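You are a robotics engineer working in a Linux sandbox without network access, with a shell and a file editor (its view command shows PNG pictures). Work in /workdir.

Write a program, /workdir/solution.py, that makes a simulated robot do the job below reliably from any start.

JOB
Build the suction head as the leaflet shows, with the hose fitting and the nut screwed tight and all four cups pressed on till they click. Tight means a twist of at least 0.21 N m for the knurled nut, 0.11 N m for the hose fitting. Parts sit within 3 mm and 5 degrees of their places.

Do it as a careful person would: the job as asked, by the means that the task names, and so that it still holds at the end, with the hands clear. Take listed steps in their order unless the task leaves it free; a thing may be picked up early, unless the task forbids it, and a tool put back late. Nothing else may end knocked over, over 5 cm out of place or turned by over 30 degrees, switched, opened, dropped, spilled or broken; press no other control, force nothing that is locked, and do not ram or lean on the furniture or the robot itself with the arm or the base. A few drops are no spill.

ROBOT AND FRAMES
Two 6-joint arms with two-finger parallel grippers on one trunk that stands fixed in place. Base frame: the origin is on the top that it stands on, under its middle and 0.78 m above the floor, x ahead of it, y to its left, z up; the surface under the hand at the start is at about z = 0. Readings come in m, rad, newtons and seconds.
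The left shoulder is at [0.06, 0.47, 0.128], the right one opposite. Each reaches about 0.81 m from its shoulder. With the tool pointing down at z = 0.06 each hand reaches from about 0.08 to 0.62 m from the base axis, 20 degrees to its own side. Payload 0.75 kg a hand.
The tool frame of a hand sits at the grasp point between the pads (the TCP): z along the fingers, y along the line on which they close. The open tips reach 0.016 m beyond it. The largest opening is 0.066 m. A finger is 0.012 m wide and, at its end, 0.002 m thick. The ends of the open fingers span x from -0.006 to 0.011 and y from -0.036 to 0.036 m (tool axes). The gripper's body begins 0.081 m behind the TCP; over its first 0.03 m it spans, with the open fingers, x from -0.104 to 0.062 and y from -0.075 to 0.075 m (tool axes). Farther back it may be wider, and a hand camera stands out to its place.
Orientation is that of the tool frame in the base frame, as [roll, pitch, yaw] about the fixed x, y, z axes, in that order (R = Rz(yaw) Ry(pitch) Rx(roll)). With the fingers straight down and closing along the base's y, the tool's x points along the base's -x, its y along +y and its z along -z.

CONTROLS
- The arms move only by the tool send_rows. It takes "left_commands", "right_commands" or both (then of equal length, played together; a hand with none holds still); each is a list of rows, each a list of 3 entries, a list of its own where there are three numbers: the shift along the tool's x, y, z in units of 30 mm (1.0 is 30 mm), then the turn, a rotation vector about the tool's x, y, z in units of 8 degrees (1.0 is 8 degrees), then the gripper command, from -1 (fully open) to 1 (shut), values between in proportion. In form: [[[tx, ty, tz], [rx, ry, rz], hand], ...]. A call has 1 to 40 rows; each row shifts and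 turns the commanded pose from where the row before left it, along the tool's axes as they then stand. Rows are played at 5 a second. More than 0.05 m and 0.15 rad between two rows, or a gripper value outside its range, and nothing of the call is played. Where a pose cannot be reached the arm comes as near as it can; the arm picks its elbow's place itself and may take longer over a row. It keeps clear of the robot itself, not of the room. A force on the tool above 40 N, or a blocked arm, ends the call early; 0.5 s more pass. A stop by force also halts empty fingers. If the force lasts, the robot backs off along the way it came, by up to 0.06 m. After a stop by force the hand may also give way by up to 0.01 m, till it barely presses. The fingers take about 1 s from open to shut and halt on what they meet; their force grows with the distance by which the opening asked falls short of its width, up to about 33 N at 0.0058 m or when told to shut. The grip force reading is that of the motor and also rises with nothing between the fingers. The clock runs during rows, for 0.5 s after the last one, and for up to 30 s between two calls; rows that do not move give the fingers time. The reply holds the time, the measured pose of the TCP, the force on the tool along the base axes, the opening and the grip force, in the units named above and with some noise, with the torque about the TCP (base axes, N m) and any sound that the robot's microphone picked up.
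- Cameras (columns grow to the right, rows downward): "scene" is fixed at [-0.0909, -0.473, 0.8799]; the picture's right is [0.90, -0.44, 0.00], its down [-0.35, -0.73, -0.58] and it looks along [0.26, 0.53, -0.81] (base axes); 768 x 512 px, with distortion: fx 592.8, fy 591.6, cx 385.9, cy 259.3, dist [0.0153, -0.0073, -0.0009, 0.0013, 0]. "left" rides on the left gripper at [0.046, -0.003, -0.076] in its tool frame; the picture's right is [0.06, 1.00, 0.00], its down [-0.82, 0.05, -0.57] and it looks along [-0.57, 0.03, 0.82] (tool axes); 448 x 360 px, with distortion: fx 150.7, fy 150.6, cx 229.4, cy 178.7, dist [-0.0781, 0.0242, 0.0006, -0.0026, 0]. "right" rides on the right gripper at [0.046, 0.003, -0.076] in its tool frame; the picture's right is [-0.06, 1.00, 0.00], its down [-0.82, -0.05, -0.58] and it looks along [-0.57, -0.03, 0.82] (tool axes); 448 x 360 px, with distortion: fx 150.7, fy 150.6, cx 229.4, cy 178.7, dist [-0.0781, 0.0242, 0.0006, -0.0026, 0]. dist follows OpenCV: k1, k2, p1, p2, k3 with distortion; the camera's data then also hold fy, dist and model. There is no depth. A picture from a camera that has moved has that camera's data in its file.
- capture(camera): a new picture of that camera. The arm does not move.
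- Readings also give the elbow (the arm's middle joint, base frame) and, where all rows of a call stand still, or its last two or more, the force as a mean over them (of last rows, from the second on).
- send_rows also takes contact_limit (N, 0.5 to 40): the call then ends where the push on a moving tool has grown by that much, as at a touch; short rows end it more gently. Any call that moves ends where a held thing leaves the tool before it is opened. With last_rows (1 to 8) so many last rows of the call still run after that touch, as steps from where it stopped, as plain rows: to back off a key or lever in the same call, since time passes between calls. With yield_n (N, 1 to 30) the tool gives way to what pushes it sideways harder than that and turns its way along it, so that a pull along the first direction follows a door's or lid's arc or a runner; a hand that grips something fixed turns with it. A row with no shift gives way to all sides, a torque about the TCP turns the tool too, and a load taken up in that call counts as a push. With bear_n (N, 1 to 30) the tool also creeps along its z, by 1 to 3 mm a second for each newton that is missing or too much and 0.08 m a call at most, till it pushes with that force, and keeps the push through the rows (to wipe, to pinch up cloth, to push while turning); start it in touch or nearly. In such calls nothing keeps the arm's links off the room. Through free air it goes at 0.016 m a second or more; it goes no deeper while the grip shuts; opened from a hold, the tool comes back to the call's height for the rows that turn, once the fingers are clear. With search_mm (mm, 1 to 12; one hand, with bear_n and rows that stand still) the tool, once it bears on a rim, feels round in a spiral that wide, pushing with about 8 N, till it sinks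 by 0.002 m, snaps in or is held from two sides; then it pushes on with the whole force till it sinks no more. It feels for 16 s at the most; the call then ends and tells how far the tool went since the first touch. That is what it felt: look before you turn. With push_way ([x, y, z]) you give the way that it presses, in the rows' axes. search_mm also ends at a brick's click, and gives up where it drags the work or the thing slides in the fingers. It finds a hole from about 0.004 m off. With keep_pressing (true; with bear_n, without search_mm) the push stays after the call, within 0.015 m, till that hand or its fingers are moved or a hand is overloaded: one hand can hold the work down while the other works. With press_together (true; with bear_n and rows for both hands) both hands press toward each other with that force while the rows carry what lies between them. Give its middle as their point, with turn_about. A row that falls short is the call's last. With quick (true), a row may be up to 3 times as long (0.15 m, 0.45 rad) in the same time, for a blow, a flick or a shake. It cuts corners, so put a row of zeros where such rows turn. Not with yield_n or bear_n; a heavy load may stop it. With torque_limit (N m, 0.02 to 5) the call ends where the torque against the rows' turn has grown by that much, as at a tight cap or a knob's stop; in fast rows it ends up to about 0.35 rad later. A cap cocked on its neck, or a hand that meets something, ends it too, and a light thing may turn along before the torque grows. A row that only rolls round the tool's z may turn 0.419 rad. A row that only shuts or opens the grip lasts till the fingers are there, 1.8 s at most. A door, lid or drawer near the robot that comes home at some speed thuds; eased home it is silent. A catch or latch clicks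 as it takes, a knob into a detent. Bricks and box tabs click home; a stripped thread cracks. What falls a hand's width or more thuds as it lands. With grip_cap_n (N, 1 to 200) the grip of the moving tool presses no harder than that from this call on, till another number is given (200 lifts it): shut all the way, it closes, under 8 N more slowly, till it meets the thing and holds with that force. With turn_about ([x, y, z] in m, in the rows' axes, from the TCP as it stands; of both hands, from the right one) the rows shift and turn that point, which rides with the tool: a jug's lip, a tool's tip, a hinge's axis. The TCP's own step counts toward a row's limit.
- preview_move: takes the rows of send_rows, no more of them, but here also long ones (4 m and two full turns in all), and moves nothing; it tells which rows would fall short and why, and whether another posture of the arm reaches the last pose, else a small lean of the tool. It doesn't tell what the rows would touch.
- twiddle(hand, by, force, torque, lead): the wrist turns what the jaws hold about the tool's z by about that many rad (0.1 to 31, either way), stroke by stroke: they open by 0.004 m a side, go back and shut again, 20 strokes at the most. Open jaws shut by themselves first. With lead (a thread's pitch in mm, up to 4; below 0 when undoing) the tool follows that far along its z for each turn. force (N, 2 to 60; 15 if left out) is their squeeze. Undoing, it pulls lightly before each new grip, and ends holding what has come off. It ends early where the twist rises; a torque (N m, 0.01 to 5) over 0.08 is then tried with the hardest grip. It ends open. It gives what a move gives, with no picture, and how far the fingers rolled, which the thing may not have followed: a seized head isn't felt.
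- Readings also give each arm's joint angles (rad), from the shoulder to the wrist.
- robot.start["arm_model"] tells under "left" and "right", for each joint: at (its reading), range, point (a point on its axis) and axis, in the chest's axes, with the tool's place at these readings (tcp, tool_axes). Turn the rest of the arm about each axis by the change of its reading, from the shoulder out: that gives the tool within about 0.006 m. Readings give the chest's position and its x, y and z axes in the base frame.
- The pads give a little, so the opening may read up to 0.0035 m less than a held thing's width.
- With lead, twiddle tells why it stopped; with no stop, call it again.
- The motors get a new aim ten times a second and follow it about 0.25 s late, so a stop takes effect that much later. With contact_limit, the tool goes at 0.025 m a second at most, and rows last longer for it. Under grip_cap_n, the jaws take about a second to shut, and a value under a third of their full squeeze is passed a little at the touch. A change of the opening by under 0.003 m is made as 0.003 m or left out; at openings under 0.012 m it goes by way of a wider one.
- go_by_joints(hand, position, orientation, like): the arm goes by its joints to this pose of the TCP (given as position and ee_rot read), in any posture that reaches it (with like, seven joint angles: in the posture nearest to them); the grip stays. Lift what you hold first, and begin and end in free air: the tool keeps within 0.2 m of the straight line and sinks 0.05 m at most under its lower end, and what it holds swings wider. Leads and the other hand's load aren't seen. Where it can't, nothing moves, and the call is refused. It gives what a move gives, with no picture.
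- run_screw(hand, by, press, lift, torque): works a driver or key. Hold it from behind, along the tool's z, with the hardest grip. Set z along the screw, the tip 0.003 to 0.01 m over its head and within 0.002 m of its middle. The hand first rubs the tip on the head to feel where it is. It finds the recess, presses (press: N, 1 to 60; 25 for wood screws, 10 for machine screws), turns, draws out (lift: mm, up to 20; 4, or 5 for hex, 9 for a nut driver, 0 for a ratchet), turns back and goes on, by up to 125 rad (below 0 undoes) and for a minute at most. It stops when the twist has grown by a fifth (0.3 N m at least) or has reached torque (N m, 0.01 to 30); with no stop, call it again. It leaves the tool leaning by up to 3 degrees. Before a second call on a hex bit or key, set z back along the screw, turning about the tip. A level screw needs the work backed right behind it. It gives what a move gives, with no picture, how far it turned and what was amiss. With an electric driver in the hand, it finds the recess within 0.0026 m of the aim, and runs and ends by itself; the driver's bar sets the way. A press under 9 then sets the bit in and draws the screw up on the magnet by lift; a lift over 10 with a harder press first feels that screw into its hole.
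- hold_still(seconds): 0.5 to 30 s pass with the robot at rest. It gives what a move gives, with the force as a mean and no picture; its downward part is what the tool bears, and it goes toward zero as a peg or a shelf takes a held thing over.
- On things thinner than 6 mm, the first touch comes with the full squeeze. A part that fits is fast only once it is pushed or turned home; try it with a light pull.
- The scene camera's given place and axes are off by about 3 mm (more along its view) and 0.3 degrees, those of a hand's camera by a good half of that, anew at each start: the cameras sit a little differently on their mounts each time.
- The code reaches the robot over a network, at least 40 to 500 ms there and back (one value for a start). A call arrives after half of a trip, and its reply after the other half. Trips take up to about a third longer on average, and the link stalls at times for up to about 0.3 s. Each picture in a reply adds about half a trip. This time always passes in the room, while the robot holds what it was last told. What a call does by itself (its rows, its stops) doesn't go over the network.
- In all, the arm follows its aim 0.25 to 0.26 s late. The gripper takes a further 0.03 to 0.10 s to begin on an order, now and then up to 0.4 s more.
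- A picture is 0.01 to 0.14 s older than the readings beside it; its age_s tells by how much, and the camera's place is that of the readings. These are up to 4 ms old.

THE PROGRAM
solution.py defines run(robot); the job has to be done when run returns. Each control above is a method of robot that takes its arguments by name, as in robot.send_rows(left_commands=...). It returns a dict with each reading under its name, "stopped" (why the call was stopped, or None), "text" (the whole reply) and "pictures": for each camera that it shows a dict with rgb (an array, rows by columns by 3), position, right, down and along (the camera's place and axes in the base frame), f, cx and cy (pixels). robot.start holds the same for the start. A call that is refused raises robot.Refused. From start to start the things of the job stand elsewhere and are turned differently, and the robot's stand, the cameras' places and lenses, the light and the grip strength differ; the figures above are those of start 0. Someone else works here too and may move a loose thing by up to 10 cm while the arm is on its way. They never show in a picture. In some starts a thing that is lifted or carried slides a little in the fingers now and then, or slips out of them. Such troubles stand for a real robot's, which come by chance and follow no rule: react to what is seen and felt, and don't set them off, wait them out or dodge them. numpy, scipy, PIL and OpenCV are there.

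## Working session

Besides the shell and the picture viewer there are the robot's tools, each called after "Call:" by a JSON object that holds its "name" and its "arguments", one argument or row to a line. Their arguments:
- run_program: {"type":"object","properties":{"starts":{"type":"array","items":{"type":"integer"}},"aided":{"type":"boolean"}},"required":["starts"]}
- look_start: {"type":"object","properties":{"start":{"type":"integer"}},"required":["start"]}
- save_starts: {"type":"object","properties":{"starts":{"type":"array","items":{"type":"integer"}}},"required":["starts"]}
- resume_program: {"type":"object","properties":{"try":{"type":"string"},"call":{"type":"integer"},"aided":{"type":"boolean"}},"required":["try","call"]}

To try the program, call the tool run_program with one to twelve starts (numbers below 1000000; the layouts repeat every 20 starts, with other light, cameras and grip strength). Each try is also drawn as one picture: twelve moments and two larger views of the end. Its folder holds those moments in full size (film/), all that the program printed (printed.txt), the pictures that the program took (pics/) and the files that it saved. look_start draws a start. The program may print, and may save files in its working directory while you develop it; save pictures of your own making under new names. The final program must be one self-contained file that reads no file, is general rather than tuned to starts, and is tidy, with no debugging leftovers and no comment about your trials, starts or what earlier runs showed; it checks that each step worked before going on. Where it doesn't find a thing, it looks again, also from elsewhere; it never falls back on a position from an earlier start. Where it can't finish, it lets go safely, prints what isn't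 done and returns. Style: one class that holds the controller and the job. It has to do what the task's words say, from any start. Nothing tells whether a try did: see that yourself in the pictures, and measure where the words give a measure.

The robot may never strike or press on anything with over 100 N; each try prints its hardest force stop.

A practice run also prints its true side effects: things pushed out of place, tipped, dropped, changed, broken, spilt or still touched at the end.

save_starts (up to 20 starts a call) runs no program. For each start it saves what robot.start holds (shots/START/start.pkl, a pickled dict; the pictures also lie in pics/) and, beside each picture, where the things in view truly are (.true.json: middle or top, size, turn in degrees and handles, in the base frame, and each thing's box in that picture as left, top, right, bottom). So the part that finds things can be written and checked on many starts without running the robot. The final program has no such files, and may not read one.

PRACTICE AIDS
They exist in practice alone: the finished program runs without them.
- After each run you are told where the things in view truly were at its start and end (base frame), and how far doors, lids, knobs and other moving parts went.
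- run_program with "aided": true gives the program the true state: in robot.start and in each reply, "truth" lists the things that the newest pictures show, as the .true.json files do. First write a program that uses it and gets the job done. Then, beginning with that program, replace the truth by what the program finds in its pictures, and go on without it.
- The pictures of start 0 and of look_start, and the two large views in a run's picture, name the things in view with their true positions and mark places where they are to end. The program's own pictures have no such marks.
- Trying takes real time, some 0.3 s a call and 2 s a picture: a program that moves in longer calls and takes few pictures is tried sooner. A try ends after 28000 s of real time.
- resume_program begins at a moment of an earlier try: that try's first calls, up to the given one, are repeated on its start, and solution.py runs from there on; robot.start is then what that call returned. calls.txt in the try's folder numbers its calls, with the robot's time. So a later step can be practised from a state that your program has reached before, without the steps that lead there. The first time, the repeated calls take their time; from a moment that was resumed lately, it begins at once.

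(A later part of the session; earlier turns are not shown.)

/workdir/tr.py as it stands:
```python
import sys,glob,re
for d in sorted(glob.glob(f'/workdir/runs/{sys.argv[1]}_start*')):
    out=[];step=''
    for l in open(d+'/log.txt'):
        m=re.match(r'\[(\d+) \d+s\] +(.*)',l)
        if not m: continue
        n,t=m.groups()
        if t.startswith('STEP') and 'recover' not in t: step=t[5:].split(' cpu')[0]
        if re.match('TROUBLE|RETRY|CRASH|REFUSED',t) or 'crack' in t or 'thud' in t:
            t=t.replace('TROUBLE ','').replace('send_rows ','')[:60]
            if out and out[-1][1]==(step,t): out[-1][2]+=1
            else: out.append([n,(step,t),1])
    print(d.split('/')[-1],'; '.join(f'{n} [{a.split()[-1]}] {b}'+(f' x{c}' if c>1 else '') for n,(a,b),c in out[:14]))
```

Call:
{"name": "run_program", "arguments": {
  "starts": [123,124,129,133,172,174,175,177,178,179,181,184]
}}

```text
start 123: the program ran to its end; ended at 1929 s after 931 calls; force stops 0; side effects: head cup is still touched; picture: runs/042_start123/film.png
truly, at the start (base frame, m): manifold block middle [0.232, -0.013, 0.037], turned -90.0 degrees; fibre gasket middle [0.367, 0.157, 0.016], turned -90.0 degrees; clamp plate middle [0.367, -0.093, 0.018], turned -90.0 degrees; cup stem middle [0.305, 0.164, 0.034], turned -84.0 degrees; cup stem middle [0.153, 0.15, 0.028], turned 13.0 degrees; cup stem middle [0.299, 0.354, 0.034], turned 119.0 degrees; cup stem middle [0.249, 0.349, 0.034], turned -97.0 degrees; bellows cup middle [0.185, -0.294, 0.019], turned 39.0 degrees; bellows cup middle [0.383, -0.295, 0.019], turned 39.0 degrees; bellows cup middle [0.286, -0.181, 0.019], turned -112.0 degrees; bellows cup middle [0.3, -0.105, 0.019], turned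 -33.0 degrees; knurled nut middle [0.169, 0.096, 0.016], turned 79.0 degrees; hose fitting middle [0.358, -0.227, 0.017], turned 145.0 degrees; suction kit board middle [0.292, 0.032, 0.012], turned -90.0 degrees; suction head leaflet middle [0.525, 0.225, 0.133], turned -90.0 degrees; letter m middle [0.511, -0.038, 0.03], turned -98.0 degrees
truly, at the end (base frame, m): manifold block middle [0.231, -0.013, 0.037], turned -90.0 degrees; fibre gasket middle [0.231, 0.002, 0.039], turned -91.0 degrees; clamp plate middle [0.231, 0.003, 0.05], turned 89.0 degrees; cup stem middle [0.231, -0.042, 0.053], turned -129.0 degrees; cup stem middle [0.231, -0.082, 0.053], turned 3.0 degrees; cup stem middle [0.232, 0.086, 0.053], turned 101.0 degrees; cup stem middle [0.232, 0.046, 0.053], turned -133.0 degrees; bellows cup middle [0.185, -0.294, 0.019], turned 39.0 degrees; bellows cup middle [0.287, -0.183, 0.019], turned -109.0 degrees; bellows cup middle [0.306, -0.119, 0.018], turned 42.0 degrees; knurled nut middle [0.149, 0.1, 0.01], turned 86.0 degrees; hose fitting middle [0.23, -0.12, 0.047], turned -30.0 degrees; suction kit board middle [0.292, 0.032, 0.012], turned -90.0 degrees; letter m middle [0.511, -0.038, 0.03], turned -98.0 degrees; letter box middle [0.616, -0.333, 0.047], turned -102.0 degrees; letter w middle [0.609, -0.384, 0.072], turned -101.0 degrees
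CRASH

start 124: the program ran to its end; ended at 1714 s after 910 calls; force stops 0; side effects: none; picture: runs/042_start124/film.png
truly, at the start (base frame, m): manifold block middle [0.232, -0.063, 0.037], turned -90.0 degrees; fibre gasket middle [0.367, 0.107, 0.016], turned -90.0 degrees; clamp plate middle [0.367, -0.143, 0.018], turned -90.0 degrees; cup stem middle [0.205, 0.351, 0.008], turned -5.0 degrees; cup stem middle [0.244, 0.113, 0.034], turned 69.0 degrees; cup stem middle [0.309, 0.038, 0.034], turned 94.0 degrees; cup stem middle [0.122, 0.171, 0.008], turned 46.0 degrees; bellows cup middle [0.358, -0.317, 0.019], turned 175.0 degrees; bellows cup middle [0.216, -0.319, 0.019], turned -179.0 degrees; bellows cup middle [0.288, -0.251, 0.019], turned -122.0 degrees; bellows cup middle [0.304, -0.045, 0.019], turned -6.0 degrees; knurled nut middle [0.165, 0.035, 0.016], turned -160.0 degrees; hose fitting middle [0.39, -0.277, 0.017], turned 97.0 degrees; suction head leaflet middle [0.525, 0.175, 0.133], turned -90.0 degrees; suction kit board middle [0.292, -0.018, 0.012], turned -90.0 degrees; letter m middle [0.511, -0.088, 0.03], turned -98.0 degrees
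truly, at the end (base frame, m): manifold block middle [0.228, -0.068, 0.037], turned -91.0 degrees; fibre gasket middle [0.229, -0.052, 0.039], turned -91.0 degrees; clamp plate middle [0.229, -0.054, 0.05], turned -91.0 degrees; cup stem middle [0.23, 0.031, 0.053], turned 121.0 degrees; cup stem middle [0.228, -0.137, 0.053], turned 78.0 degrees; cup stem middle [0.229, -0.009, 0.053], turned -166.0 degrees; bellows cup middle [0.228, -0.097, 0.084], turned -152.0 degrees; bellows cup middle [0.228, -0.137, 0.084], turned -164.0 degrees; bellows cup middle [0.229, -0.009, 0.084], turned -83.0 degrees; bellows cup middle [0.23, 0.031, 0.084], turned 6.0 degrees; knurled nut middle [0.228, -0.053, 0.064], turned 35.0 degrees; hose fitting middle [0.227, -0.175, 0.047], turned 69.0 degrees; letter a middle [0.59, -0.364, 0.072], turned -11.0 degrees; letter w middle [0.609, -0.434, 0.072], turned -101.0 degrees; letter r middle [0.591, -0.304, 0.072], turned -101.0 degrees; suction head leaflet middle [0.525, 0.175, 0.133], turned -90.0 degrees
The suction head is built.

start 129: the program ran to its end; ended at 2405 s after 1250 calls; force stops 0; side effects: none; picture: runs/042_start129/film.png
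truly, at the start (base frame, m): manifold block middle [0.212, -0.016, 0.035], turned 162.0 degrees; fibre gasket middle [0.417, 0.107, 0.016], turned -90.0 degrees; clamp plate middle [0.417, -0.143, 0.018], turned -90.0 degrees; cup stem middle [0.34, 0.135, 0.034], turned 163.0 degrees; cup stem middle [0.171, 0.261, 0.008], turned 46.0 degrees; cup stem middle [0.42, 0.31, 0.034], turned -47.0 degrees; cup stem middle [0.23, -0.145, 0.034], turned 171.0 degrees; bellows cup middle [0.296, -0.165, 0.019], turned -175.0 degrees; bellows cup middle [0.466, -0.334, 0.019], turned 91.0 degrees; bellows cup middle [0.26, -0.326, 0.019], turned 34.0 degrees; bellows cup middle [0.315, -0.239, 0.019], turned -72.0 degrees; knurled nut middle [0.413, 0.242, 0.016], turned -35.0 degrees; hose fitting middle [0.363, -0.149, 0.017], turned 43.0 degrees; suction kit board middle [0.342, -0.018, 0.012], turned -90.0 degrees; letter r middle [0.641, -0.304, 0.072], turned -101.0 degrees; letter a middle [0.64, -0.364, 0.072], turned -11.0 degrees
truly, at the end (base frame, m): manifold block middle [0.294, -0.025, 0.037], turned -90.0 degrees; fibre gasket middle [0.294, -0.01, 0.039], turned -90.0 degrees; clamp plate middle [0.295, -0.011, 0.05], turned -90.0 degrees; cup stem middle [0.294, 0.034, 0.053], turned -173.0 degrees; cup stem middle [0.294, 0.074, 0.053], turned -97.0 degrees; cup stem middle [0.294, -0.094, 0.053], turned 173.0 degrees; bellows cup middle [0.294, 0.074, 0.084], turned -30.0 degrees; bellows cup middle [0.294, -0.094, 0.084], turned 141.0 degrees; bellows cup middle [0.294, -0.054, 0.084], turned 55.0 degrees; bellows cup middle [0.294, 0.034, 0.084], turned -6.0 degrees; knurled nut middle [0.294, -0.01, 0.064], turned -150.0 degrees; hose fitting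 middle [0.293, -0.132, 0.047], turned -142.0 degrees; letter a middle [0.64, -0.364, 0.072], turned -11.0 degrees; letter w middle [0.659, -0.434, 0.072], turned -101.0 degrees; letter r middle [0.641, -0.304, 0.072], turned -101.0 degrees
The suction head is built.

start 133: the program ran to its end; ended at 2198 s after 1098 calls; force stops 0; side effects: none; picture: runs/042_start133/film.png
truly, at the start (base frame, m): manifold block middle [0.157, -0.031, 0.035], turned -104.0 degrees; fibre gasket middle [0.367, 0.107, 0.016], turned -90.0 degrees; clamp plate middle [0.367, -0.143, 0.018], turned -90.0 degrees; cup stem middle [0.311, 0.212, 0.034], turned -99.0 degrees; cup stem middle [0.271, -0.004, 0.034], turned 111.0 degrees; cup stem middle [0.369, 0.353, 0.008], turned 164.0 degrees; cup stem middle [0.185, 0.267, 0.034], turned -99.0 degrees; bellows cup middle [0.42, -0.175, 0.019], turned 169.0 degrees; bellows cup middle [0.177, -0.374, 0.012], turned -158.0 degrees; bellows cup middle [0.245, -0.371, 0.012], turned -125.0 degrees; bellows cup middle [0.349, -0.286, 0.019], turned 129.0 degrees; knurled nut middle [0.291, 0.265, 0.016], turned -54.0 degrees; hose fitting middle [0.177, -0.198, 0.017], turned 75.0 degrees; suction head leaflet middle [0.525, 0.175, 0.133], turned -90.0 degrees; suction kit board middle [0.292, -0.018, 0.012], turned -90.0 degrees; letter m middle [0.511, -0.088, 0.03], turned -98.0 degrees
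truly, at the end (base frame, m): manifold block middle [0.211, -0.024, 0.037], turned -90.0 degrees; fibre gasket middle [0.211, -0.009, 0.039], turned -90.0 degrees; clamp plate middle [0.212, -0.009, 0.05], turned -91.0 degrees; cup stem middle [0.211, -0.092, 0.053], turned 117.0 degrees; cup stem middle [0.212, 0.075, 0.053], turned -18.0 degrees; cup stem middle [0.212, 0.036, 0.053], turned -114.0 degrees; bellows cup middle [0.212, 0.075, 0.084], turned -141.0 degrees; bellows cup middle [0.211, -0.092, 0.084], turned -167.0 degrees; bellows cup middle [0.211, -0.052, 0.084], turned 163.0 degrees; bellows cup middle [0.212, 0.036, 0.084], turned 167.0 degrees; knurled nut middle [0.211, -0.009, 0.064], turned -79.0 degrees; hose fitting middle [0.211, -0.131, 0.047], turned 159.0 degrees; letter a middle [0.59, -0.364, 0.072], turned -11.0 degrees; letter w middle [0.609, -0.434, 0.072], turned -101.0 degrees; letter r middle [0.591, -0.304, 0.072], turned -101.0 degrees; letter box middle [0.616, -0.383, 0.047], turned -102.0 degrees
The suction head is built.

start 172: the program ran to its end; ended at 1435 s after 870 calls; force stops 1, the hardest at 40 N; side effects: head cup is still touched; picture: runs/042_start172/film.png
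truly, at the start (base frame, m): manifold block middle [0.236, -0.173, 0.035], turned -13.0 degrees; fibre gasket middle [0.417, 0.057, 0.016], turned -90.0 degrees; clamp plate middle [0.417, -0.193, 0.018], turned -90.0 degrees; cup stem middle [0.226, 0.103, 0.034], turned -30.0 degrees; cup stem middle [0.362, 0.071, 0.034], turned 30.0 degrees; cup stem middle [0.414, 0.27, 0.028], turned -152.0 degrees; cup stem middle [0.309, 0.074, 0.034], turned -132.0 degrees; bellows cup middle [0.271, -0.294, 0.019], turned -55.0 degrees; bellows cup middle [0.224, -0.363, 0.019], turned -38.0 degrees; bellows cup middle [0.344, -0.298, 0.019], turned -172.0 degrees; bellows cup middle [0.495, -0.374, 0.013], turned 91.0 degrees; knurled nut middle [0.399, 0.217, 0.016], turned -34.0 degrees; hose fitting middle [0.36, -0.394, 0.017], turned -24.0 degrees; suction kit board middle [0.342, -0.068, 0.012], turned -90.0 degrees; letter r middle [0.641, -0.354, 0.072], turned -101.0 degrees; letter a middle [0.64, -0.414, 0.072], turned -11.0 degrees
truly, at the end (base frame, m): manifold block middle [0.247, -0.088, 0.037], turned -90.0 degrees; fibre gasket middle [0.248, -0.073, 0.039], turned 90.0 degrees; clamp plate middle [0.248, -0.072, 0.05], turned -90.0 degrees; cup stem middle [0.248, -0.029, 0.053], turned -39.0 degrees; cup stem middle [0.247, -0.156, 0.053], turned 30.0 degrees; cup stem middle [0.248, 0.011, 0.053], turned 138.0 degrees; cup stem middle [0.248, -0.117, 0.053], turned -136.0 degrees; bellows cup middle [0.271, -0.294, 0.019], turned -55.0 degrees; bellows cup middle [0.221, -0.369, 0.019], turned -39.0 degrees; bellows cup middle [0.344, -0.298, 0.019], turned -172.0 degrees; bellows cup middle [0.495, -0.374, 0.013], turned 91.0 degrees;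 knurled nut middle [0.305, -0.021, 0.016], turned 15.0 degrees; hose fitting middle [0.247, -0.195, 0.047], turned -40.0 degrees; suction kit board middle [0.342, -0.068, 0.012], turned -90.0 degrees; letter m middle [0.561, -0.138, 0.03], turned -98.0 degrees; letter r middle [0.641, -0.354, 0.072], turned -101.0 degrees
CRASH

start 174: the program ran to its end; ended at 1449 s after 686 calls; force stops 11, the hardest at 60 N; side effects: none; picture: runs/042_start174/film.png
truly, at the start (base frame, m): manifold block middle [0.192, -0.04, 0.035], turned -170.0 degrees; fibre gasket middle [0.356, 0.061, 0.016], turned -90.0 degrees; clamp plate middle [0.357, -0.189, 0.018], turned -90.0 degrees; cup stem middle [0.226, 0.306, 0.008], turned 17.0 degrees; cup stem middle [0.173, -0.146, 0.034], turned -95.0 degrees; cup stem middle [0.364, 0.236, 0.034], turned 116.0 degrees; cup stem middle [0.298, 0.14, 0.034], turned 95.0 degrees; bellows cup middle [0.227, -0.384, 0.019], turned -20.0 degrees; bellows cup middle [0.239, -0.205, 0.019], turned -72.0 degrees; bellows cup middle [0.206, -0.303, 0.019], turned -136.0 degrees; bellows cup middle [0.431, -0.258, 0.012], turned 80.0 degrees; knurled nut middle [0.258, 0.095, 0.016], turned 56.0 degrees; hose fitting middle [0.369, -0.361, 0.017], turned -138.0 degrees; suction head leaflet middle [0.525, 0.125, 0.133], turned -90.0 degrees; letter m middle [0.511, -0.138, 0.03], turned -98.0 degrees; suction kit board middle [0.282, -0.064, 0.012], turned -90.0 degrees
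truly, at the end (base frame, m): manifold block middle [0.252, -0.055, 0.037], turned -90.0 degrees; fibre gasket middle [0.385, 0.072, 0.007], turned -89.0 degrees; clamp plate middle [0.343, -0.184, 0.018], turned -86.0 degrees; cup stem middle [0.226, 0.306, 0.008], turned 17.0 degrees; cup stem middle [0.156, -0.153, 0.034], turned -92.0 degrees; cup stem middle [0.323, 0.24, 0.034], turned 120.0 degrees; cup stem middle [0.263, 0.14, 0.034], turned 99.0 degrees; bellows cup middle [0.224, -0.387, 0.019], turned -17.0 degrees; bellows cup middle [0.288, -0.288, 0.019], turned -142.0 degrees; bellows cup middle [0.198, -0.308, 0.019], turned -133.0 degrees; bellows cup middle [0.431, -0.258, 0.012], turned 80.0 degrees; knurled nut middle [0.229, 0.173, 0.016], turned -22.0 degrees; hose fitting middle [0.252, -0.162, 0.047], turned 100.0 degrees; suction kit board middle [0.259, -0.065, 0.012], turned -86.0 degrees; letter m middle [0.511, -0.138, 0.03], turned -98.0 degrees; suction head leaflet middle [0.525, 0.125, 0.133], turned -90.0 degrees
CRASH

start 175: the program ran to its end; ended at 882 s after 497 calls; force stops 0; side effects: none; picture: runs/042_start175/film.png
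truly, at the start (base frame, m): manifold block middle [0.251, -0.071, 0.037], turned 88.0 degrees; fibre gasket middle [0.417, 0.107, 0.016], turned -90.0 degrees; clamp plate middle [0.417, -0.143, 0.018], turned -90.0 degrees; cup stem middle [0.443, 0.277, 0.034], turned 94.0 degrees; cup stem middle [0.227, 0.296, 0.034], turned 72.0 degrees; cup stem middle [0.353, -0.028, 0.034], turned -63.0 degrees; cup stem middle [0.371, 0.085, 0.034], turned 95.0 degrees; bellows cup middle [0.353, -0.372, 0.012], turned 169.0 degrees; bellows cup middle [0.356, -0.094, 0.019], turned -2.0 degrees; bellows cup middle [0.355, -0.227, 0.019], turned 149.0 degrees; bellows cup middle [0.396, -0.366, 0.012], turned 4.0 degrees; knurled nut middle [0.342, 0.214, 0.016], turned 5.0 degrees; hose fitting middle [0.433, -0.288, 0.017], turned -112.0 degrees; suction kit board middle [0.342, -0.018, 0.012], turned -90.0 degrees; suction head leaflet middle [0.575, 0.175, 0.133], turned -90.0 degrees; letter m middle [0.561, -0.088, 0.03], turned -98.0 degrees
truly, at the end (base frame, m): 
CRASH

start 177: the program ran to its end; ended at 1936 s after 1091 calls; force stops 0; side effects: none; picture: runs/042_start177/film.png
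truly, at the start (base frame, m): manifold block middle [0.232, -0.063, 0.037], turned -90.0 degrees; fibre gasket middle [0.367, 0.107, 0.016], turned -90.0 degrees; clamp plate middle [0.367, -0.143, 0.018], turned -90.0 degrees; cup stem middle [0.258, 0.093, 0.034], turned 98.0 degrees; cup stem middle [0.317, -0.049, 0.034], turned 120.0 degrees; cup stem middle [0.314, -0.149, 0.034], turned 156.0 degrees; cup stem middle [0.318, 0.031, 0.034], turned 135.0 degrees; bellows cup middle [0.269, -0.262, 0.019], turned -157.0 degrees; bellows cup middle [0.406, -0.29, 0.019], turned -151.0 degrees; bellows cup middle [0.431, -0.22, 0.013], turned 50.0 degrees; bellows cup middle [0.166, -0.162, 0.019], turned 58.0 degrees; knurled nut middle [0.315, 0.307, 0.016], turned -170.0 degrees; hose fitting middle [0.239, -0.347, 0.017], turned -127.0 degrees; suction kit board middle [0.292, -0.018, 0.012], turned -90.0 degrees; suction head leaflet middle [0.525, 0.175, 0.133], turned -90.0 degrees; letter m middle [0.511, -0.088, 0.03], turned -98.0 degrees
truly, at the end (base frame, m): manifold block middle [0.232, -0.062, 0.037], turned -90.0 degrees; fibre gasket middle [0.231, -0.046, 0.039], turned -90.0 degrees; clamp plate middle [0.231, -0.046, 0.05], turned -90.0 degrees; cup stem middle [0.232, 0.037, 0.053], turned -146.0 degrees; cup stem middle [0.231, -0.131, 0.053], turned 172.0 degrees; cup stem middle [0.231, -0.091, 0.053], turned 171.0 degrees; cup stem middle [0.232, -0.003, 0.053], turned 129.0 degrees; bellows cup middle [0.231, -0.091, 0.084], turned -165.0 degrees; bellows cup middle [0.231, -0.131, 0.084], turned -110.0 degrees; bellows cup middle [0.232, -0.003, 0.084], turned 59.0 degrees; bellows cup middle [0.232, 0.037, 0.084], turned -77.0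 degrees; knurled nut middle [0.232, -0.047, 0.064], turned 97.0 degrees; hose fitting middle [0.231, -0.169, 0.047], turned -29.0 degrees; letter a middle [0.59, -0.364, 0.072], turned -11.0 degrees; letter w middle [0.609, -0.434, 0.072], turned -101.0 degrees; letter r middle [0.591, -0.304, 0.072], turned -101.0 degrees
The suction head is built.

start 178: the program ran to its end; ended at 1649 s after 903 calls; force stops 0; side effects: none; picture: runs/042_start178/film.png
truly, at the start (base frame, m): manifold block middle [0.193, -0.082, 0.035], turned -26.0 degrees; fibre gasket middle [0.367, 0.057, 0.016], turned -90.0 degrees; clamp plate middle [0.367, -0.193, 0.018], turned -90.0 degrees; cup stem middle [0.302, 0.255, 0.034], turned 89.0 degrees; cup stem middle [0.187, 0.208, 0.034], turned 127.0 degrees; cup stem middle [0.122, 0.051, 0.008], turned 92.0 degrees; cup stem middle [0.227, -0.186, 0.034], turned 64.0 degrees; bellows cup middle [0.324, -0.354, 0.019], turned -157.0 degrees; bellows cup middle [0.194, -0.285, 0.019], turned -78.0 degrees; bellows cup middle [0.402, -0.328, 0.019], turned 148.0 degrees; knurled nut middle [0.347, 0.253, 0.016], turned 43.0 degrees; hose fitting middle [0.292, -0.191, 0.017], turned 20.0 degrees; suction head leaflet middle [0.525, 0.125, 0.133], turned -90.0 degrees; suction kit board middle [0.292, -0.068, 0.012], turned -90.0 degrees; letter r middle [0.591, -0.354, 0.072], turned -101.0 degrees; letter m middle [0.511, -0.138, 0.03], turned -98.0 degrees
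truly, at the end (base frame, m): manifold block middle [0.27, -0.016, 0.037], turned -91.0 degrees; fibre gasket middle [0.271, -0.001, 0.039], turned -91.0 degrees; clamp plate middle [0.27, -0.002, 0.05], turned -91.0 degrees; cup stem middle [0.272, 0.082, 0.053], turned 80.0 degrees; cup stem middle [0.271, 0.042, 0.053], turned 159.0 degrees; cup stem middle [0.269, -0.085, 0.053], turned 58.0 degrees; bellows cup middle [0.27, -0.045, 0.084], turned -133.0 degrees; bellows cup middle [0.269, -0.085, 0.084], turned 163.0 degrees; bellows cup middle [0.272, 0.082, 0.084], turned -78.0 degrees; bellows cup middle [0.271, 0.042, 0.084], turned -164.0 degrees; knurled nut middle [0.27, -0.001, 0.064], turned -80.0 degrees; hose fitting middle [0.269, -0.123, 0.047], turned -33.0 degrees; letter a middle [0.59, -0.414, 0.072], turned -11.0 degrees; letter w middle [0.609, -0.484, 0.072], turned -101.0 degrees; letter r middle [0.591, -0.354, 0.072], turned -101.0 degrees; letter box middle [0.616, -0.433, 0.047], turned -102.0 degrees
The suction head is built.

start 179: the program ran to its end; ended at 1785 s after 959 calls; force stops 0; side effects: none; picture: runs/042_start179/film.png
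truly, at the start (base frame, m): manifold block middle [0.209, -0.13, 0.037], turned -70.0 degrees; fibre gasket middle [0.367, 0.057, 0.016], turned -90.0 degrees; clamp plate middle [0.367, -0.193, 0.018], turned -90.0 degrees; cup stem middle [0.204, 0.036, 0.034], turned -66.0 degrees; cup stem middle [0.18, 0.184, 0.034], turned 25.0 degrees; cup stem middle [0.166, 0.304, 0.008], turned 2.0 degrees; cup stem middle [0.252, 0.302, 0.008], turned 170.0 degrees; bellows cup middle [0.31, -0.015, 0.019], turned 65.0 degrees; bellows cup middle [0.233, -0.407, 0.013], turned -50.0 degrees; bellows cup middle [0.388, -0.396, 0.019], turned -127.0 degrees; bellows cup middle [0.315, -0.422, 0.013], turned -14.0 degrees; knurled nut middle [0.343, 0.241, 0.016], turned 170.0 degrees; hose fitting middle [0.417, -0.207, 0.017], turned 179.0 degrees; letter r middle [0.591, -0.354, 0.072], turned -101.0 degrees; suction kit board middle [0.292, -0.068, 0.012], turned -90.0 degrees; letter a middle [0.59, -0.414, 0.072], turned -11.0 degrees
truly, at the end (base frame, m): manifold block middle [0.24, -0.082, 0.037], turned -101.0 degrees; fibre gasket middle [0.243, -0.068, 0.039], turned -101.0 degrees; clamp plate middle [0.242, -0.067, 0.05], turned -101.0 degrees; cup stem middle [0.227, -0.15, 0.053], turned -83.0 degrees; cup stem middle [0.235, -0.11, 0.053], turned -10.0 degrees; cup stem middle [0.259, 0.014, 0.053], turned 90.0 degrees; cup stem middle [0.251, -0.024, 0.053], turned -22.0 degrees; bellows cup middle [0.259, 0.014, 0.084], turned 113.0 degrees; bellows cup middle [0.235, -0.11, 0.084], turned -11.0 degrees; bellows cup middle [0.251, -0.024, 0.084], turned -76.0 degrees; bellows cup middle [0.227, -0.15, 0.084], turned 8.0 degrees; knurled nut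 middle [0.243, -0.067, 0.064], turned 141.0 degrees; hose fitting middle [0.22, -0.187, 0.047], turned -149.0 degrees; letter a middle [0.59, -0.414, 0.072], turned -11.0 degrees; letter w middle [0.609, -0.484, 0.072], turned -101.0 degrees; letter r middle [0.591, -0.354, 0.072], turned -101.0 degrees
The suction head is built.

start 181: the program ran to its end; ended at 1523 s after 860 calls; force stops 0; side effects: none; picture: runs/042_start181/film.png
truly, at the start (base frame, m): manifold block middle [0.281, -0.002, 0.037], turned -116.0 degrees; fibre gasket middle [0.417, 0.107, 0.016], turned -90.0 degrees; clamp plate middle [0.417, -0.143, 0.018], turned -90.0 degrees; cup stem middle [0.297, 0.295, 0.034], turned -4.0 degrees; cup stem middle [0.351, 0.352, 0.008], turned 163.0 degrees; cup stem middle [0.332, 0.212, 0.034], turned 57.0 degrees; cup stem middle [0.247, 0.32, 0.028], turned 17.0 degrees; bellows cup middle [0.291, -0.257, 0.019], turned 177.0 degrees; bellows cup middle [0.305, -0.323, 0.019], turned 60.0 degrees; bellows cup middle [0.457, -0.31, 0.019], turned 83.0 degrees; bellows cup middle [0.235, -0.371, 0.012], turned -173.0 degrees; knurled nut middle [0.434, 0.248, 0.016], turned 61.0 degrees; hose fitting middle [0.204, -0.195, 0.014], turned -171.0 degrees; suction kit board middle [0.342, -0.018, 0.012], turned -90.0 degrees; suction head leaflet middle [0.575, 0.175, 0.133], turned -90.0 degrees; letter m middle [0.561, -0.088, 0.03], turned -98.0 degrees
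truly, at the end (base frame, m): manifold block middle [0.28, -0.004, 0.037], turned -116.0 degrees; fibre gasket middle [0.287, 0.009, 0.039], turned -116.0 degrees; clamp plate middle [0.286, 0.01, 0.05], turned -116.0 degrees; cup stem middle [0.267, -0.03, 0.053], turned -35.0 degrees; cup stem middle [0.324, 0.085, 0.053], turned -4.0 degrees; cup stem middle [0.25, -0.066, 0.053], turned 22.0 degrees; cup stem middle [0.306, 0.049, 0.053], turned -3.0 degrees; bellows cup middle [0.324, 0.085, 0.084], turned -126.0 degrees; bellows cup middle [0.267, -0.03, 0.084], turned 91.0 degrees; bellows cup middle [0.306, 0.049, 0.084], turned 121.0 degrees; bellows cup middle [0.25, -0.066, 0.084], turned -169.0 degrees; knurled nut middle [0.287, 0.009, 0.064], turned 40.0 degrees; hose fitting middle [0.233, -0.1, 0.047], turned -145.0 degrees; letter a middle [0.64, -0.364, 0.072], turned -11.0 degrees; letter w middle [0.659, -0.434, 0.072], turned -101.0 degrees; suction head leaflet middle [0.575, 0.175, 0.133], turned -90.0 degrees
The suction head is built.

start 184: the program ran to its end; ended at 2321 s after 1294 calls; force stops 0; side effects: none; picture: runs/042_start184/film.png
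truly, at the start (base frame, m): manifold block middle [0.232, -0.063, 0.037], turned -90.0 degrees; fibre gasket middle [0.367, 0.107, 0.016], turned -90.0 degrees; clamp plate middle [0.367, -0.143, 0.018], turned -90.0 degrees; cup stem middle [0.205, 0.35, 0.008], turned -5.0 degrees; cup stem middle [0.244, 0.113, 0.034], turned 69.0 degrees; cup stem middle [0.309, 0.038, 0.034], turned 94.0 degrees; cup stem middle [0.122, 0.171, 0.008], turned 46.0 degrees; bellows cup middle [0.358, -0.317, 0.019], turned 175.0 degrees; bellows cup middle [0.216, -0.319, 0.019], turned -179.0 degrees; bellows cup middle [0.288, -0.251, 0.019], turned -122.0 degrees; bellows cup middle [0.304, -0.045, 0.019], turned -6.0 degrees; knurled nut middle [0.165, 0.035, 0.016], turned -160.0 degrees; hose fitting middle [0.39, -0.277, 0.017], turned 97.0 degrees; suction head leaflet middle [0.525, 0.175, 0.133], turned -90.0 degrees; suction kit board middle [0.292, -0.018, 0.012], turned -90.0 degrees; letter m middle [0.511, -0.088, 0.03], turned -98.0 degrees
truly, at the end (base frame, m): manifold block middle [0.231, -0.064, 0.037], turned -91.0 degrees; fibre gasket middle [0.231, -0.049, 0.039], turned -91.0 degrees; clamp plate middle [0.23, -0.049, 0.05], turned 89.0 degrees; cup stem middle [0.233, 0.035, 0.053], turned 161.0 degrees; cup stem middle [0.23, -0.093, 0.053], turned 55.0 degrees; cup stem middle [0.229, -0.133, 0.053], turned 86.0 degrees; cup stem middle [0.232, -0.005, 0.053], turned -150.0 degrees; bellows cup middle [0.23, -0.093, 0.084], turned -142.0 degrees; bellows cup middle [0.229, -0.133, 0.084], turned -161.0 degrees; bellows cup middle [0.232, -0.005, 0.084], turned -57.0 degrees; bellows cup middle [0.233, 0.035, 0.084], turned -111.0 degrees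; knurled nut middle [0.231, -0.049, 0.064], turned 157.0 degrees; hose fitting middle [0.228, -0.171, 0.047], turned -31.0 degrees; letter a middle [0.59, -0.364, 0.072], turned -11.0 degrees; letter w middle [0.609, -0.434, 0.072], turned -101.0 degrees; letter r middle [0.591, -0.304, 0.072], turned -101.0 degrees
The suction head is built.
```

```bash
cd /workdir && cp final_040.py solution.py && python3 tr.py 042 | head -120
```

```text
042_start123 146 [gasket] the gasket was dropped on purpose; 279 [stems] the stem was dropped on purpose; 464 [plate] the plate was dropped on purpose; 550 [nut] the nut is not in the fingers x2; 628 [nut] the nut is not where it was; 671 [nut] the nut is not in the fingers x7; 931 [nut] CRASH Traceback (most recent call last):
042_start124 77 [fitting] the fitting slipped out of the fingers; 391 [plate] the plate was dropped on purpose; 484 [nut] the nut was dropped on purpose
042_start129 177 [gasket] the gasket was dropped on purpose; 290 [gasket] the stem was dropped on purpose; 323 [gasket] the gasket cannot be brought to its place; 457 [gasket] the gasket is not in the fingers; 579 [gasket] the gasket cannot be brought to its place; 838 [plate] the plate was dropped on purpose
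042_start133 174 [gasket] the gasket was dropped on purpose; 431 [plate] the plate was dropped on purpose; 499 [plate] the plate is not where it was; 640 [nut]  {'heard': 'thud'}; 641 [nut] the nut was dropped on purpose
042_start172 349 [plate] the plate was dropped on purpose; 400 [plate] stopped in row 8 (right hand): the held thing left the tool ; 400 [plate] the plate slipped out of the fingers; 493 [nut] the nut was dropped on purpose; 536 [nut] the nut is not in the fingers x5; 748 [nut] the right hand met something; 792 [nut] the nut is not in the fingers; 827 [nut] the nut is not where it was; 870 [nut] the nut is not in the fingers; 870 [nut] CRASH Traceback (most recent call last):
042_start174 54 [ready] the right arm was stopped on its way; 119 [ready] no free way for the left arm; 245 [fitting] RETRY fitting 3.42; 260 [fitting] RETRY fitting 3.66; 273 [fitting] RETRY fitting 3.41; 274 [fitting] the fitting does not go on; 415 [gasket] the gasket cannot be brought to its place; 513 [ready] the block has no good place x6; 686 [ready] CRASH Traceback (most recent call last):
042_start175 146 [gasket] the gasket was dropped on purpose; 200 [gasket] the gasket cannot be brought to its place; 233 [ready] the block has no good place x9; 497 [ready] CRASH Traceback (most recent call last):
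042_start177 145 [gasket] the gasket was dropped on purpose; 201 [gasket]  {'heard': 'thud'}; 202 [gasket] the stem was dropped on purpose; 510 [stems] the stem cannot be brought to its place; 718 [plate] the plate was dropped on purpose
042_start178 201 [gasket] the gasket slipped out of the fingers; 454 [plate] the plate was dropped on purpose; 560 [nut]  {'heard': 'thud'}; 561 [nut] the nut was dropped on purpose
042_start179 78 [fitting] the fitting slipped out of the fingers; 221 [gasket] the gasket was dropped on purpose; 471 [plate] the plate was dropped on purpose; 715 [cups]  {'heard': 'thud'}; 716 [cups] the cup was dropped on purpose
042_start181 147 [gasket] the gasket was dropped on purpose; 368 [plate] the plate was dropped on purpose; 461 [nut] the nut was dropped on purpose
042_start184 276 [stems] the stem slipped out of the fingers; 360 [plate] the plate was dropped on purpose; 452 [nut] the nut was dropped on purpose; 514 [nut] a place cannot be looked at; 587 [nut] the nut is not in the fingers x2; 687 [nut] a place cannot be looked at x2; 786 [nut] the nut is not in the fingers x2; 946 [nut] a place cannot be looked at
```

```bash
cd /workdir && ls && wc -l src/*
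```

```text
__pycache__
build.sh
c1.py
c2.py
c3.py
c4.py
dev.py
dry.py
dv.py
ed.py
ef.py
f1.py
f2.py
f3.py
f4.pkl
f4.py
f5.py
f6.py
final.py
final_040.py
full.py
g1.py
g2.py
g3.py
g4.py
g5.py
g6.py
g7.py
g8.py
h1.py
h2.py
h3.py
h4.py
h5.py
h6.py
h7.py
h8.py
h9.py
i1.py
i2.py
inj.py
job.py
k1.pkl
k1.py
k2.pkl
k2.py
k3.py
kin.py
lastp.py
lay.py
lg.py
m1.py
mkfinal.py
mont.py
mv.py
nf.py
nv.py
ov.py
p1.py
pics
plot.py
pr1.py
runs
s1.py
s10.py
s2.py
s3.py
s4.py
s5.py
s6.py
s7.py
s8.py
s9.py
sc.py
seq.py
shots
solution.py
src
src_029
src_030
src_033
src_038
src_039
start0
sv.py
t1.py
t10.py
t11.py
t2.py
t3.py
t4.py
t5.py
t6.py
t7.py
t8.py
t9.py
tl.py
top.py
tq.py
tr.py
tw.py
v
vw.py
wrap.py
   389 src/a_head.py
   335 src/b_core.py
   105 src/c_find.py
   141 src/c_parts.py
   221 src/d_move.py
   204 src/e_look.py
   299 src/f_plan.py
   305 src/g_job.py
  1999 total
```

```bash
cd /workdir && cat lg.py && cat inj.py && python3 lg.py 042_start174 0 300 | cut -c1-220 | head -90
```

```text
import sys,re
run,a,b=sys.argv[1],int(sys.argv[2]),int(sys.argv[3]); pat=sys.argv[4] if len(sys.argv)>4 else ''
n=0
for l in open(f'/workdir/runs/{run}/log.txt'):
    m=re.match(r'\[(\d+) ',l)
    if m: k=int(m.group(1))
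    if a<=k<=b and (re.search(pat,l) if pat else 'seen' not in l):
        n+=1
        if n<=90: print(l.rstrip()[:150])
import sys,shutil,traceback,os,re; sys.path.insert(0,'/workdir')
os.environ['OPENBLAS_NUM_THREADS']='1'; os.environ['OMP_NUM_THREADS']='1'
shutil.copy('/workdir/job.py','job_used.py')
import job,wrap,cv2,numpy as np
cv2.setNumThreads(1)
K=int(re.search(r'start(\d+)',os.getcwd()).group(1)); rng=np.random.default_rng(K)
todo=dict(gasket=K%2,plate=1,stem=K%3==0,nut=K%3==1,cup=K%3==2)
class Inj(wrap.dev_class(job)):
    def travel(s,arm,T):
        th=arm.held
        if th is not None and todo.get(th.kind,0)>0:
            todo[th.kind]-=1
            if not arm.synced: s.sync(arm)
            path=s.best_route(arm,s.reading_for(arm,T)); f=min(rng.uniform(.3,1.15),1); k=max(1,int(f*len(path)))
            s.send(arm,[s.command_for(arm,q) for q in path[1:k+1]]); arm.parked=False
            s.note('INJECT',th.kind,f,s.where(th)[:3,3]*1000); arm.held=None
            s.set_jaws(arm,min(arm.gap+.012,job.OPEN)); s.set_jaws(arm,0); s.lose(th)
            raise RuntimeError(f'the {th.kind} was dropped on purpose')
        return super().travel(arm,T)
    fails=0
    def attempt(s,*a):
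        r=super().attempt(*a); s.fails+=bool(r) and 'on purpose' not in r
        if s.fails>9: raise KeyboardInterrupt
        return r
def run(robot):
    R=wrap.Proxy(robot); J=Inj(R)
    try: J.run()
    except BaseException: R.log('CRASH',traceback.format_exc()); print('CRASH')
    finally: wrap.finish(R)
[1 1s] STEP find the parts cpu 1
[6 8s] seek board scene 0.82 [286.9 -58.3  -0. ]
[6 8s] seek gasket scene 0.85 [361.9  67.2  14. ]
[6 8s] seek plate scene 0.82 [ 362.7 -183.1   14. ]
[6 8s] seek block scene 0.91 [210.7 -31.3  37.5]
[28 39s] spot stem [296.8 139.1  22. ] 0.74 531 0.5 0
[28 39s] spot stem [ 169.3 -147.2   22. ] 0.66 460 0.52 0
[28 39s] spot stem [363.9 237.9  22. ] 0.65 266 0.52 0
[28 39s] spot stem [221.4 298.7  12. ] 0.55 349 0.61 101
[28 39s] spot stem [288.  109.2  50. ] 0.11 -109 0.07 91
[28 39s] spot stem [290.7  11.4  22. ] 0.06 -76 0.07 93
[28 39s] spot cup [ 431.8 -258.8   12. ] 0.86 407 0.51 73
[28 39s] spot cup [ 235.5 -204.4   22. ] 0.84 544 0.63 0
[28 39s] spot cup [ 223.2 -387.5   22. ] 0.79 416 0.65 0
[28 39s] spot cup [ 201.7 -305.1   22. ] 0.77 324 0.57 0
[28 39s] spot cup [505.6  43.9  12. ] 0.32 0 -0.21 97
[28 39s] spot cup [504.   73.7  12. ] 0.32 0 -0.21 97
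[28 39s] spot cup [494.4  78.5  12. ] 0.32 0 -0.21 97
[28 39s] spot nut [134.3 -88.7  22. ] 0.41 8 0.16 91
[28 39s] spot nut [ 243.7 -217.    12. ] 0.37 171 0.29 180
[28 39s] spot nut [255.4  97.6  22. ] 0.33 336 0.63 0
[28 39s] spot nut [136.4 -10.5  12. ] 0.29 -7 0.14 36
[28 39s] spot fitting [ 357.2 -373.2   12. ] 0.36 20 0.18 91
[29 62s] STEP lay the block ready cpu 26
[33 68s] block at [202.4 -38.1  37. ] [-0.6 -1.2]
[33 68s] move block right 3.14 0.00011459665254114654 [257.8 -40.   38. ]
[37 75s]    approach right 14 [-0.7 -1.6 -1.1]
[41 81s]    approach right 0 [ 0.3 -0.3 -0. ]
[43 84s]    shut 55.9
[43 84s] take block gap 0.0559 centred by -0.2
[44 84s]    load block [-12.3  -0.   -3.9] [-0.2 -0.1]
[45 87s] route 12 -0.7
[46 92s]    send_rows stopped in row 20 (right hand): the force on the tool passed its limit at 40 N (the readings are from after the stop)
[47 93s] route 5 -2.14
[48 94s]    send_rows stopped in row 4 (right hand): the force on the tool passed its limit at 40 N (the readings are from after the stop)
[49 95s] route 9 -0.71
[50 97s]    send_rows stopped in row 4 (right hand): the force on the tool passed its limit at 40 N (the readings are from after the stop)
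[51 98s] route 85 -4.13
[52 99s]    send_rows stopped in row 4 (right hand): the force on the tool passed its limit at 40 N (the readings are from after the stop)
[54 103s]    send_rows stopped in row 10 (right hand): the force on the tool passed its limit at 40 N (the readings are from after the stop)
[54 103s] TROUBLE the right arm was stopped on its way
[55 104s] STEP recover cpu 29
[57 108s] route 5 -2.23
[58 110s]    send_rows stopped in row 3 (right hand): the force on the tool passed its limit at 53 N (the readings are from after the stop)
[59 110s] route 44 -3.93
[60 112s]    send_rows stopped in row 3 (right hand): the force on the tool passed its limit at 40 N (the readings are from after the stop)
[62 114s]    send_rows stopped in row 5 (right hand): the force on the tool passed its limit at 40 N (the readings are from after the stop)
[65 118s]    refit block 137.0 0.88
[65 118s]    load block [-10.4  -0.1  -6.9] [ 7.3 -0. ]
[67 122s]    approach right 8.0 [0.8 1.  0.6]
[68 122s]    load block [-10.3  -0.2  -7. ] [ 7.4 -0.2]
[70 126s]    approach right 2.0 [ 0.5 -0.4  0.7]
[70 126s] line up block
[101 182s]    shows fitting 632 0.19 [ 0.2 -0.1  0.4]
[101 182s]    shows nut 668 0.59 [-0.4  0.5  1. ]
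[101 182s]    shows stem 660 0.54 [ 1.3  0.4 -1.5]
[101 182s]    shows cup 1189 0.51 [-0.5  0.4  0.5]
[101 182s]    shows stem 1128 0.54 [-0.  -0.7 -0.5]
[101 182s]    shows cup 707 0.65 [ 0.6 -0.8 -0.7]
[101 182s]    shows stem 1391 0.52 [0.1 0.6 0.7]
[101 182s]    shows cup 998 0.67 [ 0.2  0.8 -2. ]
[101 182s]    shows stem 712 0.61 [ 0.8  1.  -2. ]
[101 182s]    shows cup 732 0.65 [ 0.4 -0.3  0. ]
[102 184s] STEP lay the block ready cpu 32
[106 195s] block at [202.  -37.9  36.6] [-0.8  0. ]
[106 195s] move block left 2.97 0.00011459665254114654 [257.8 -40.   38. ]
[111 212s]    approach left 14 [-0.1 -1.5  1.7]
[115 217s]    approach left 0 [-0.7  0.1 -0.3]
[117 220s]    shut 55.9
[117 220s] take block gap 0.0559 centred by -0.34
[118 220s]    load block [17.   0.  -3.7] [-0.   0.1]
[119 223s] TROUBLE no free way for the left arm
[120 225s] STEP recover cpu 34
[121 227s]    send_rows stopped in row 8 (left hand): the held thing left the tool
[126 236s] seek block scene 0.92 [200.3 -35.1  37.1]
[149 279s]    shows fitting 900 0.2 [ 0.9 -0.6  0.8]
[149 279s]    shows nut 607 0.58 [ 0.1 -0.1 -0.3]
[149 279s]    shows stem 1016 0.56 [ 0.9  0.3 -0.3]
[149 279s]    shows cup 865 0.45 [-0.7  0.5  0.8]
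[149 279s]    shows stem 1125 0.37 [0.1 0.9 0.2]
[149 279s]    shows cup 1056 0.59 [-0.  -0.2 -1.4]
[149 279s]    shows stem 1284 0.57 [ 0.6  0.3 -0.3]
[149 279s]    shows cup 876 0.61 [ 0.4  0.4 -1.6]
[149 279s]    shows stem 559 0.47 [ 0.6  0.1 -0.5]
[149 279s]    shows cup 808 0.7 [ 1.  -1.4 -1.3]
[150 281s] STEP lay the block ready cpu 37
[154 291s] block at [201.1 -35.9  36.6] [-0.8 -0. ]
[154 291s] move block right 2.32 0.00011459665254114654 [257.8 -40.   38. ]
[158 300s]    approach right 14 [-1.9 -0.2 -0.5]
[162 306s]    approach right 0 [ 0.3 -1.2 -1. ]
```

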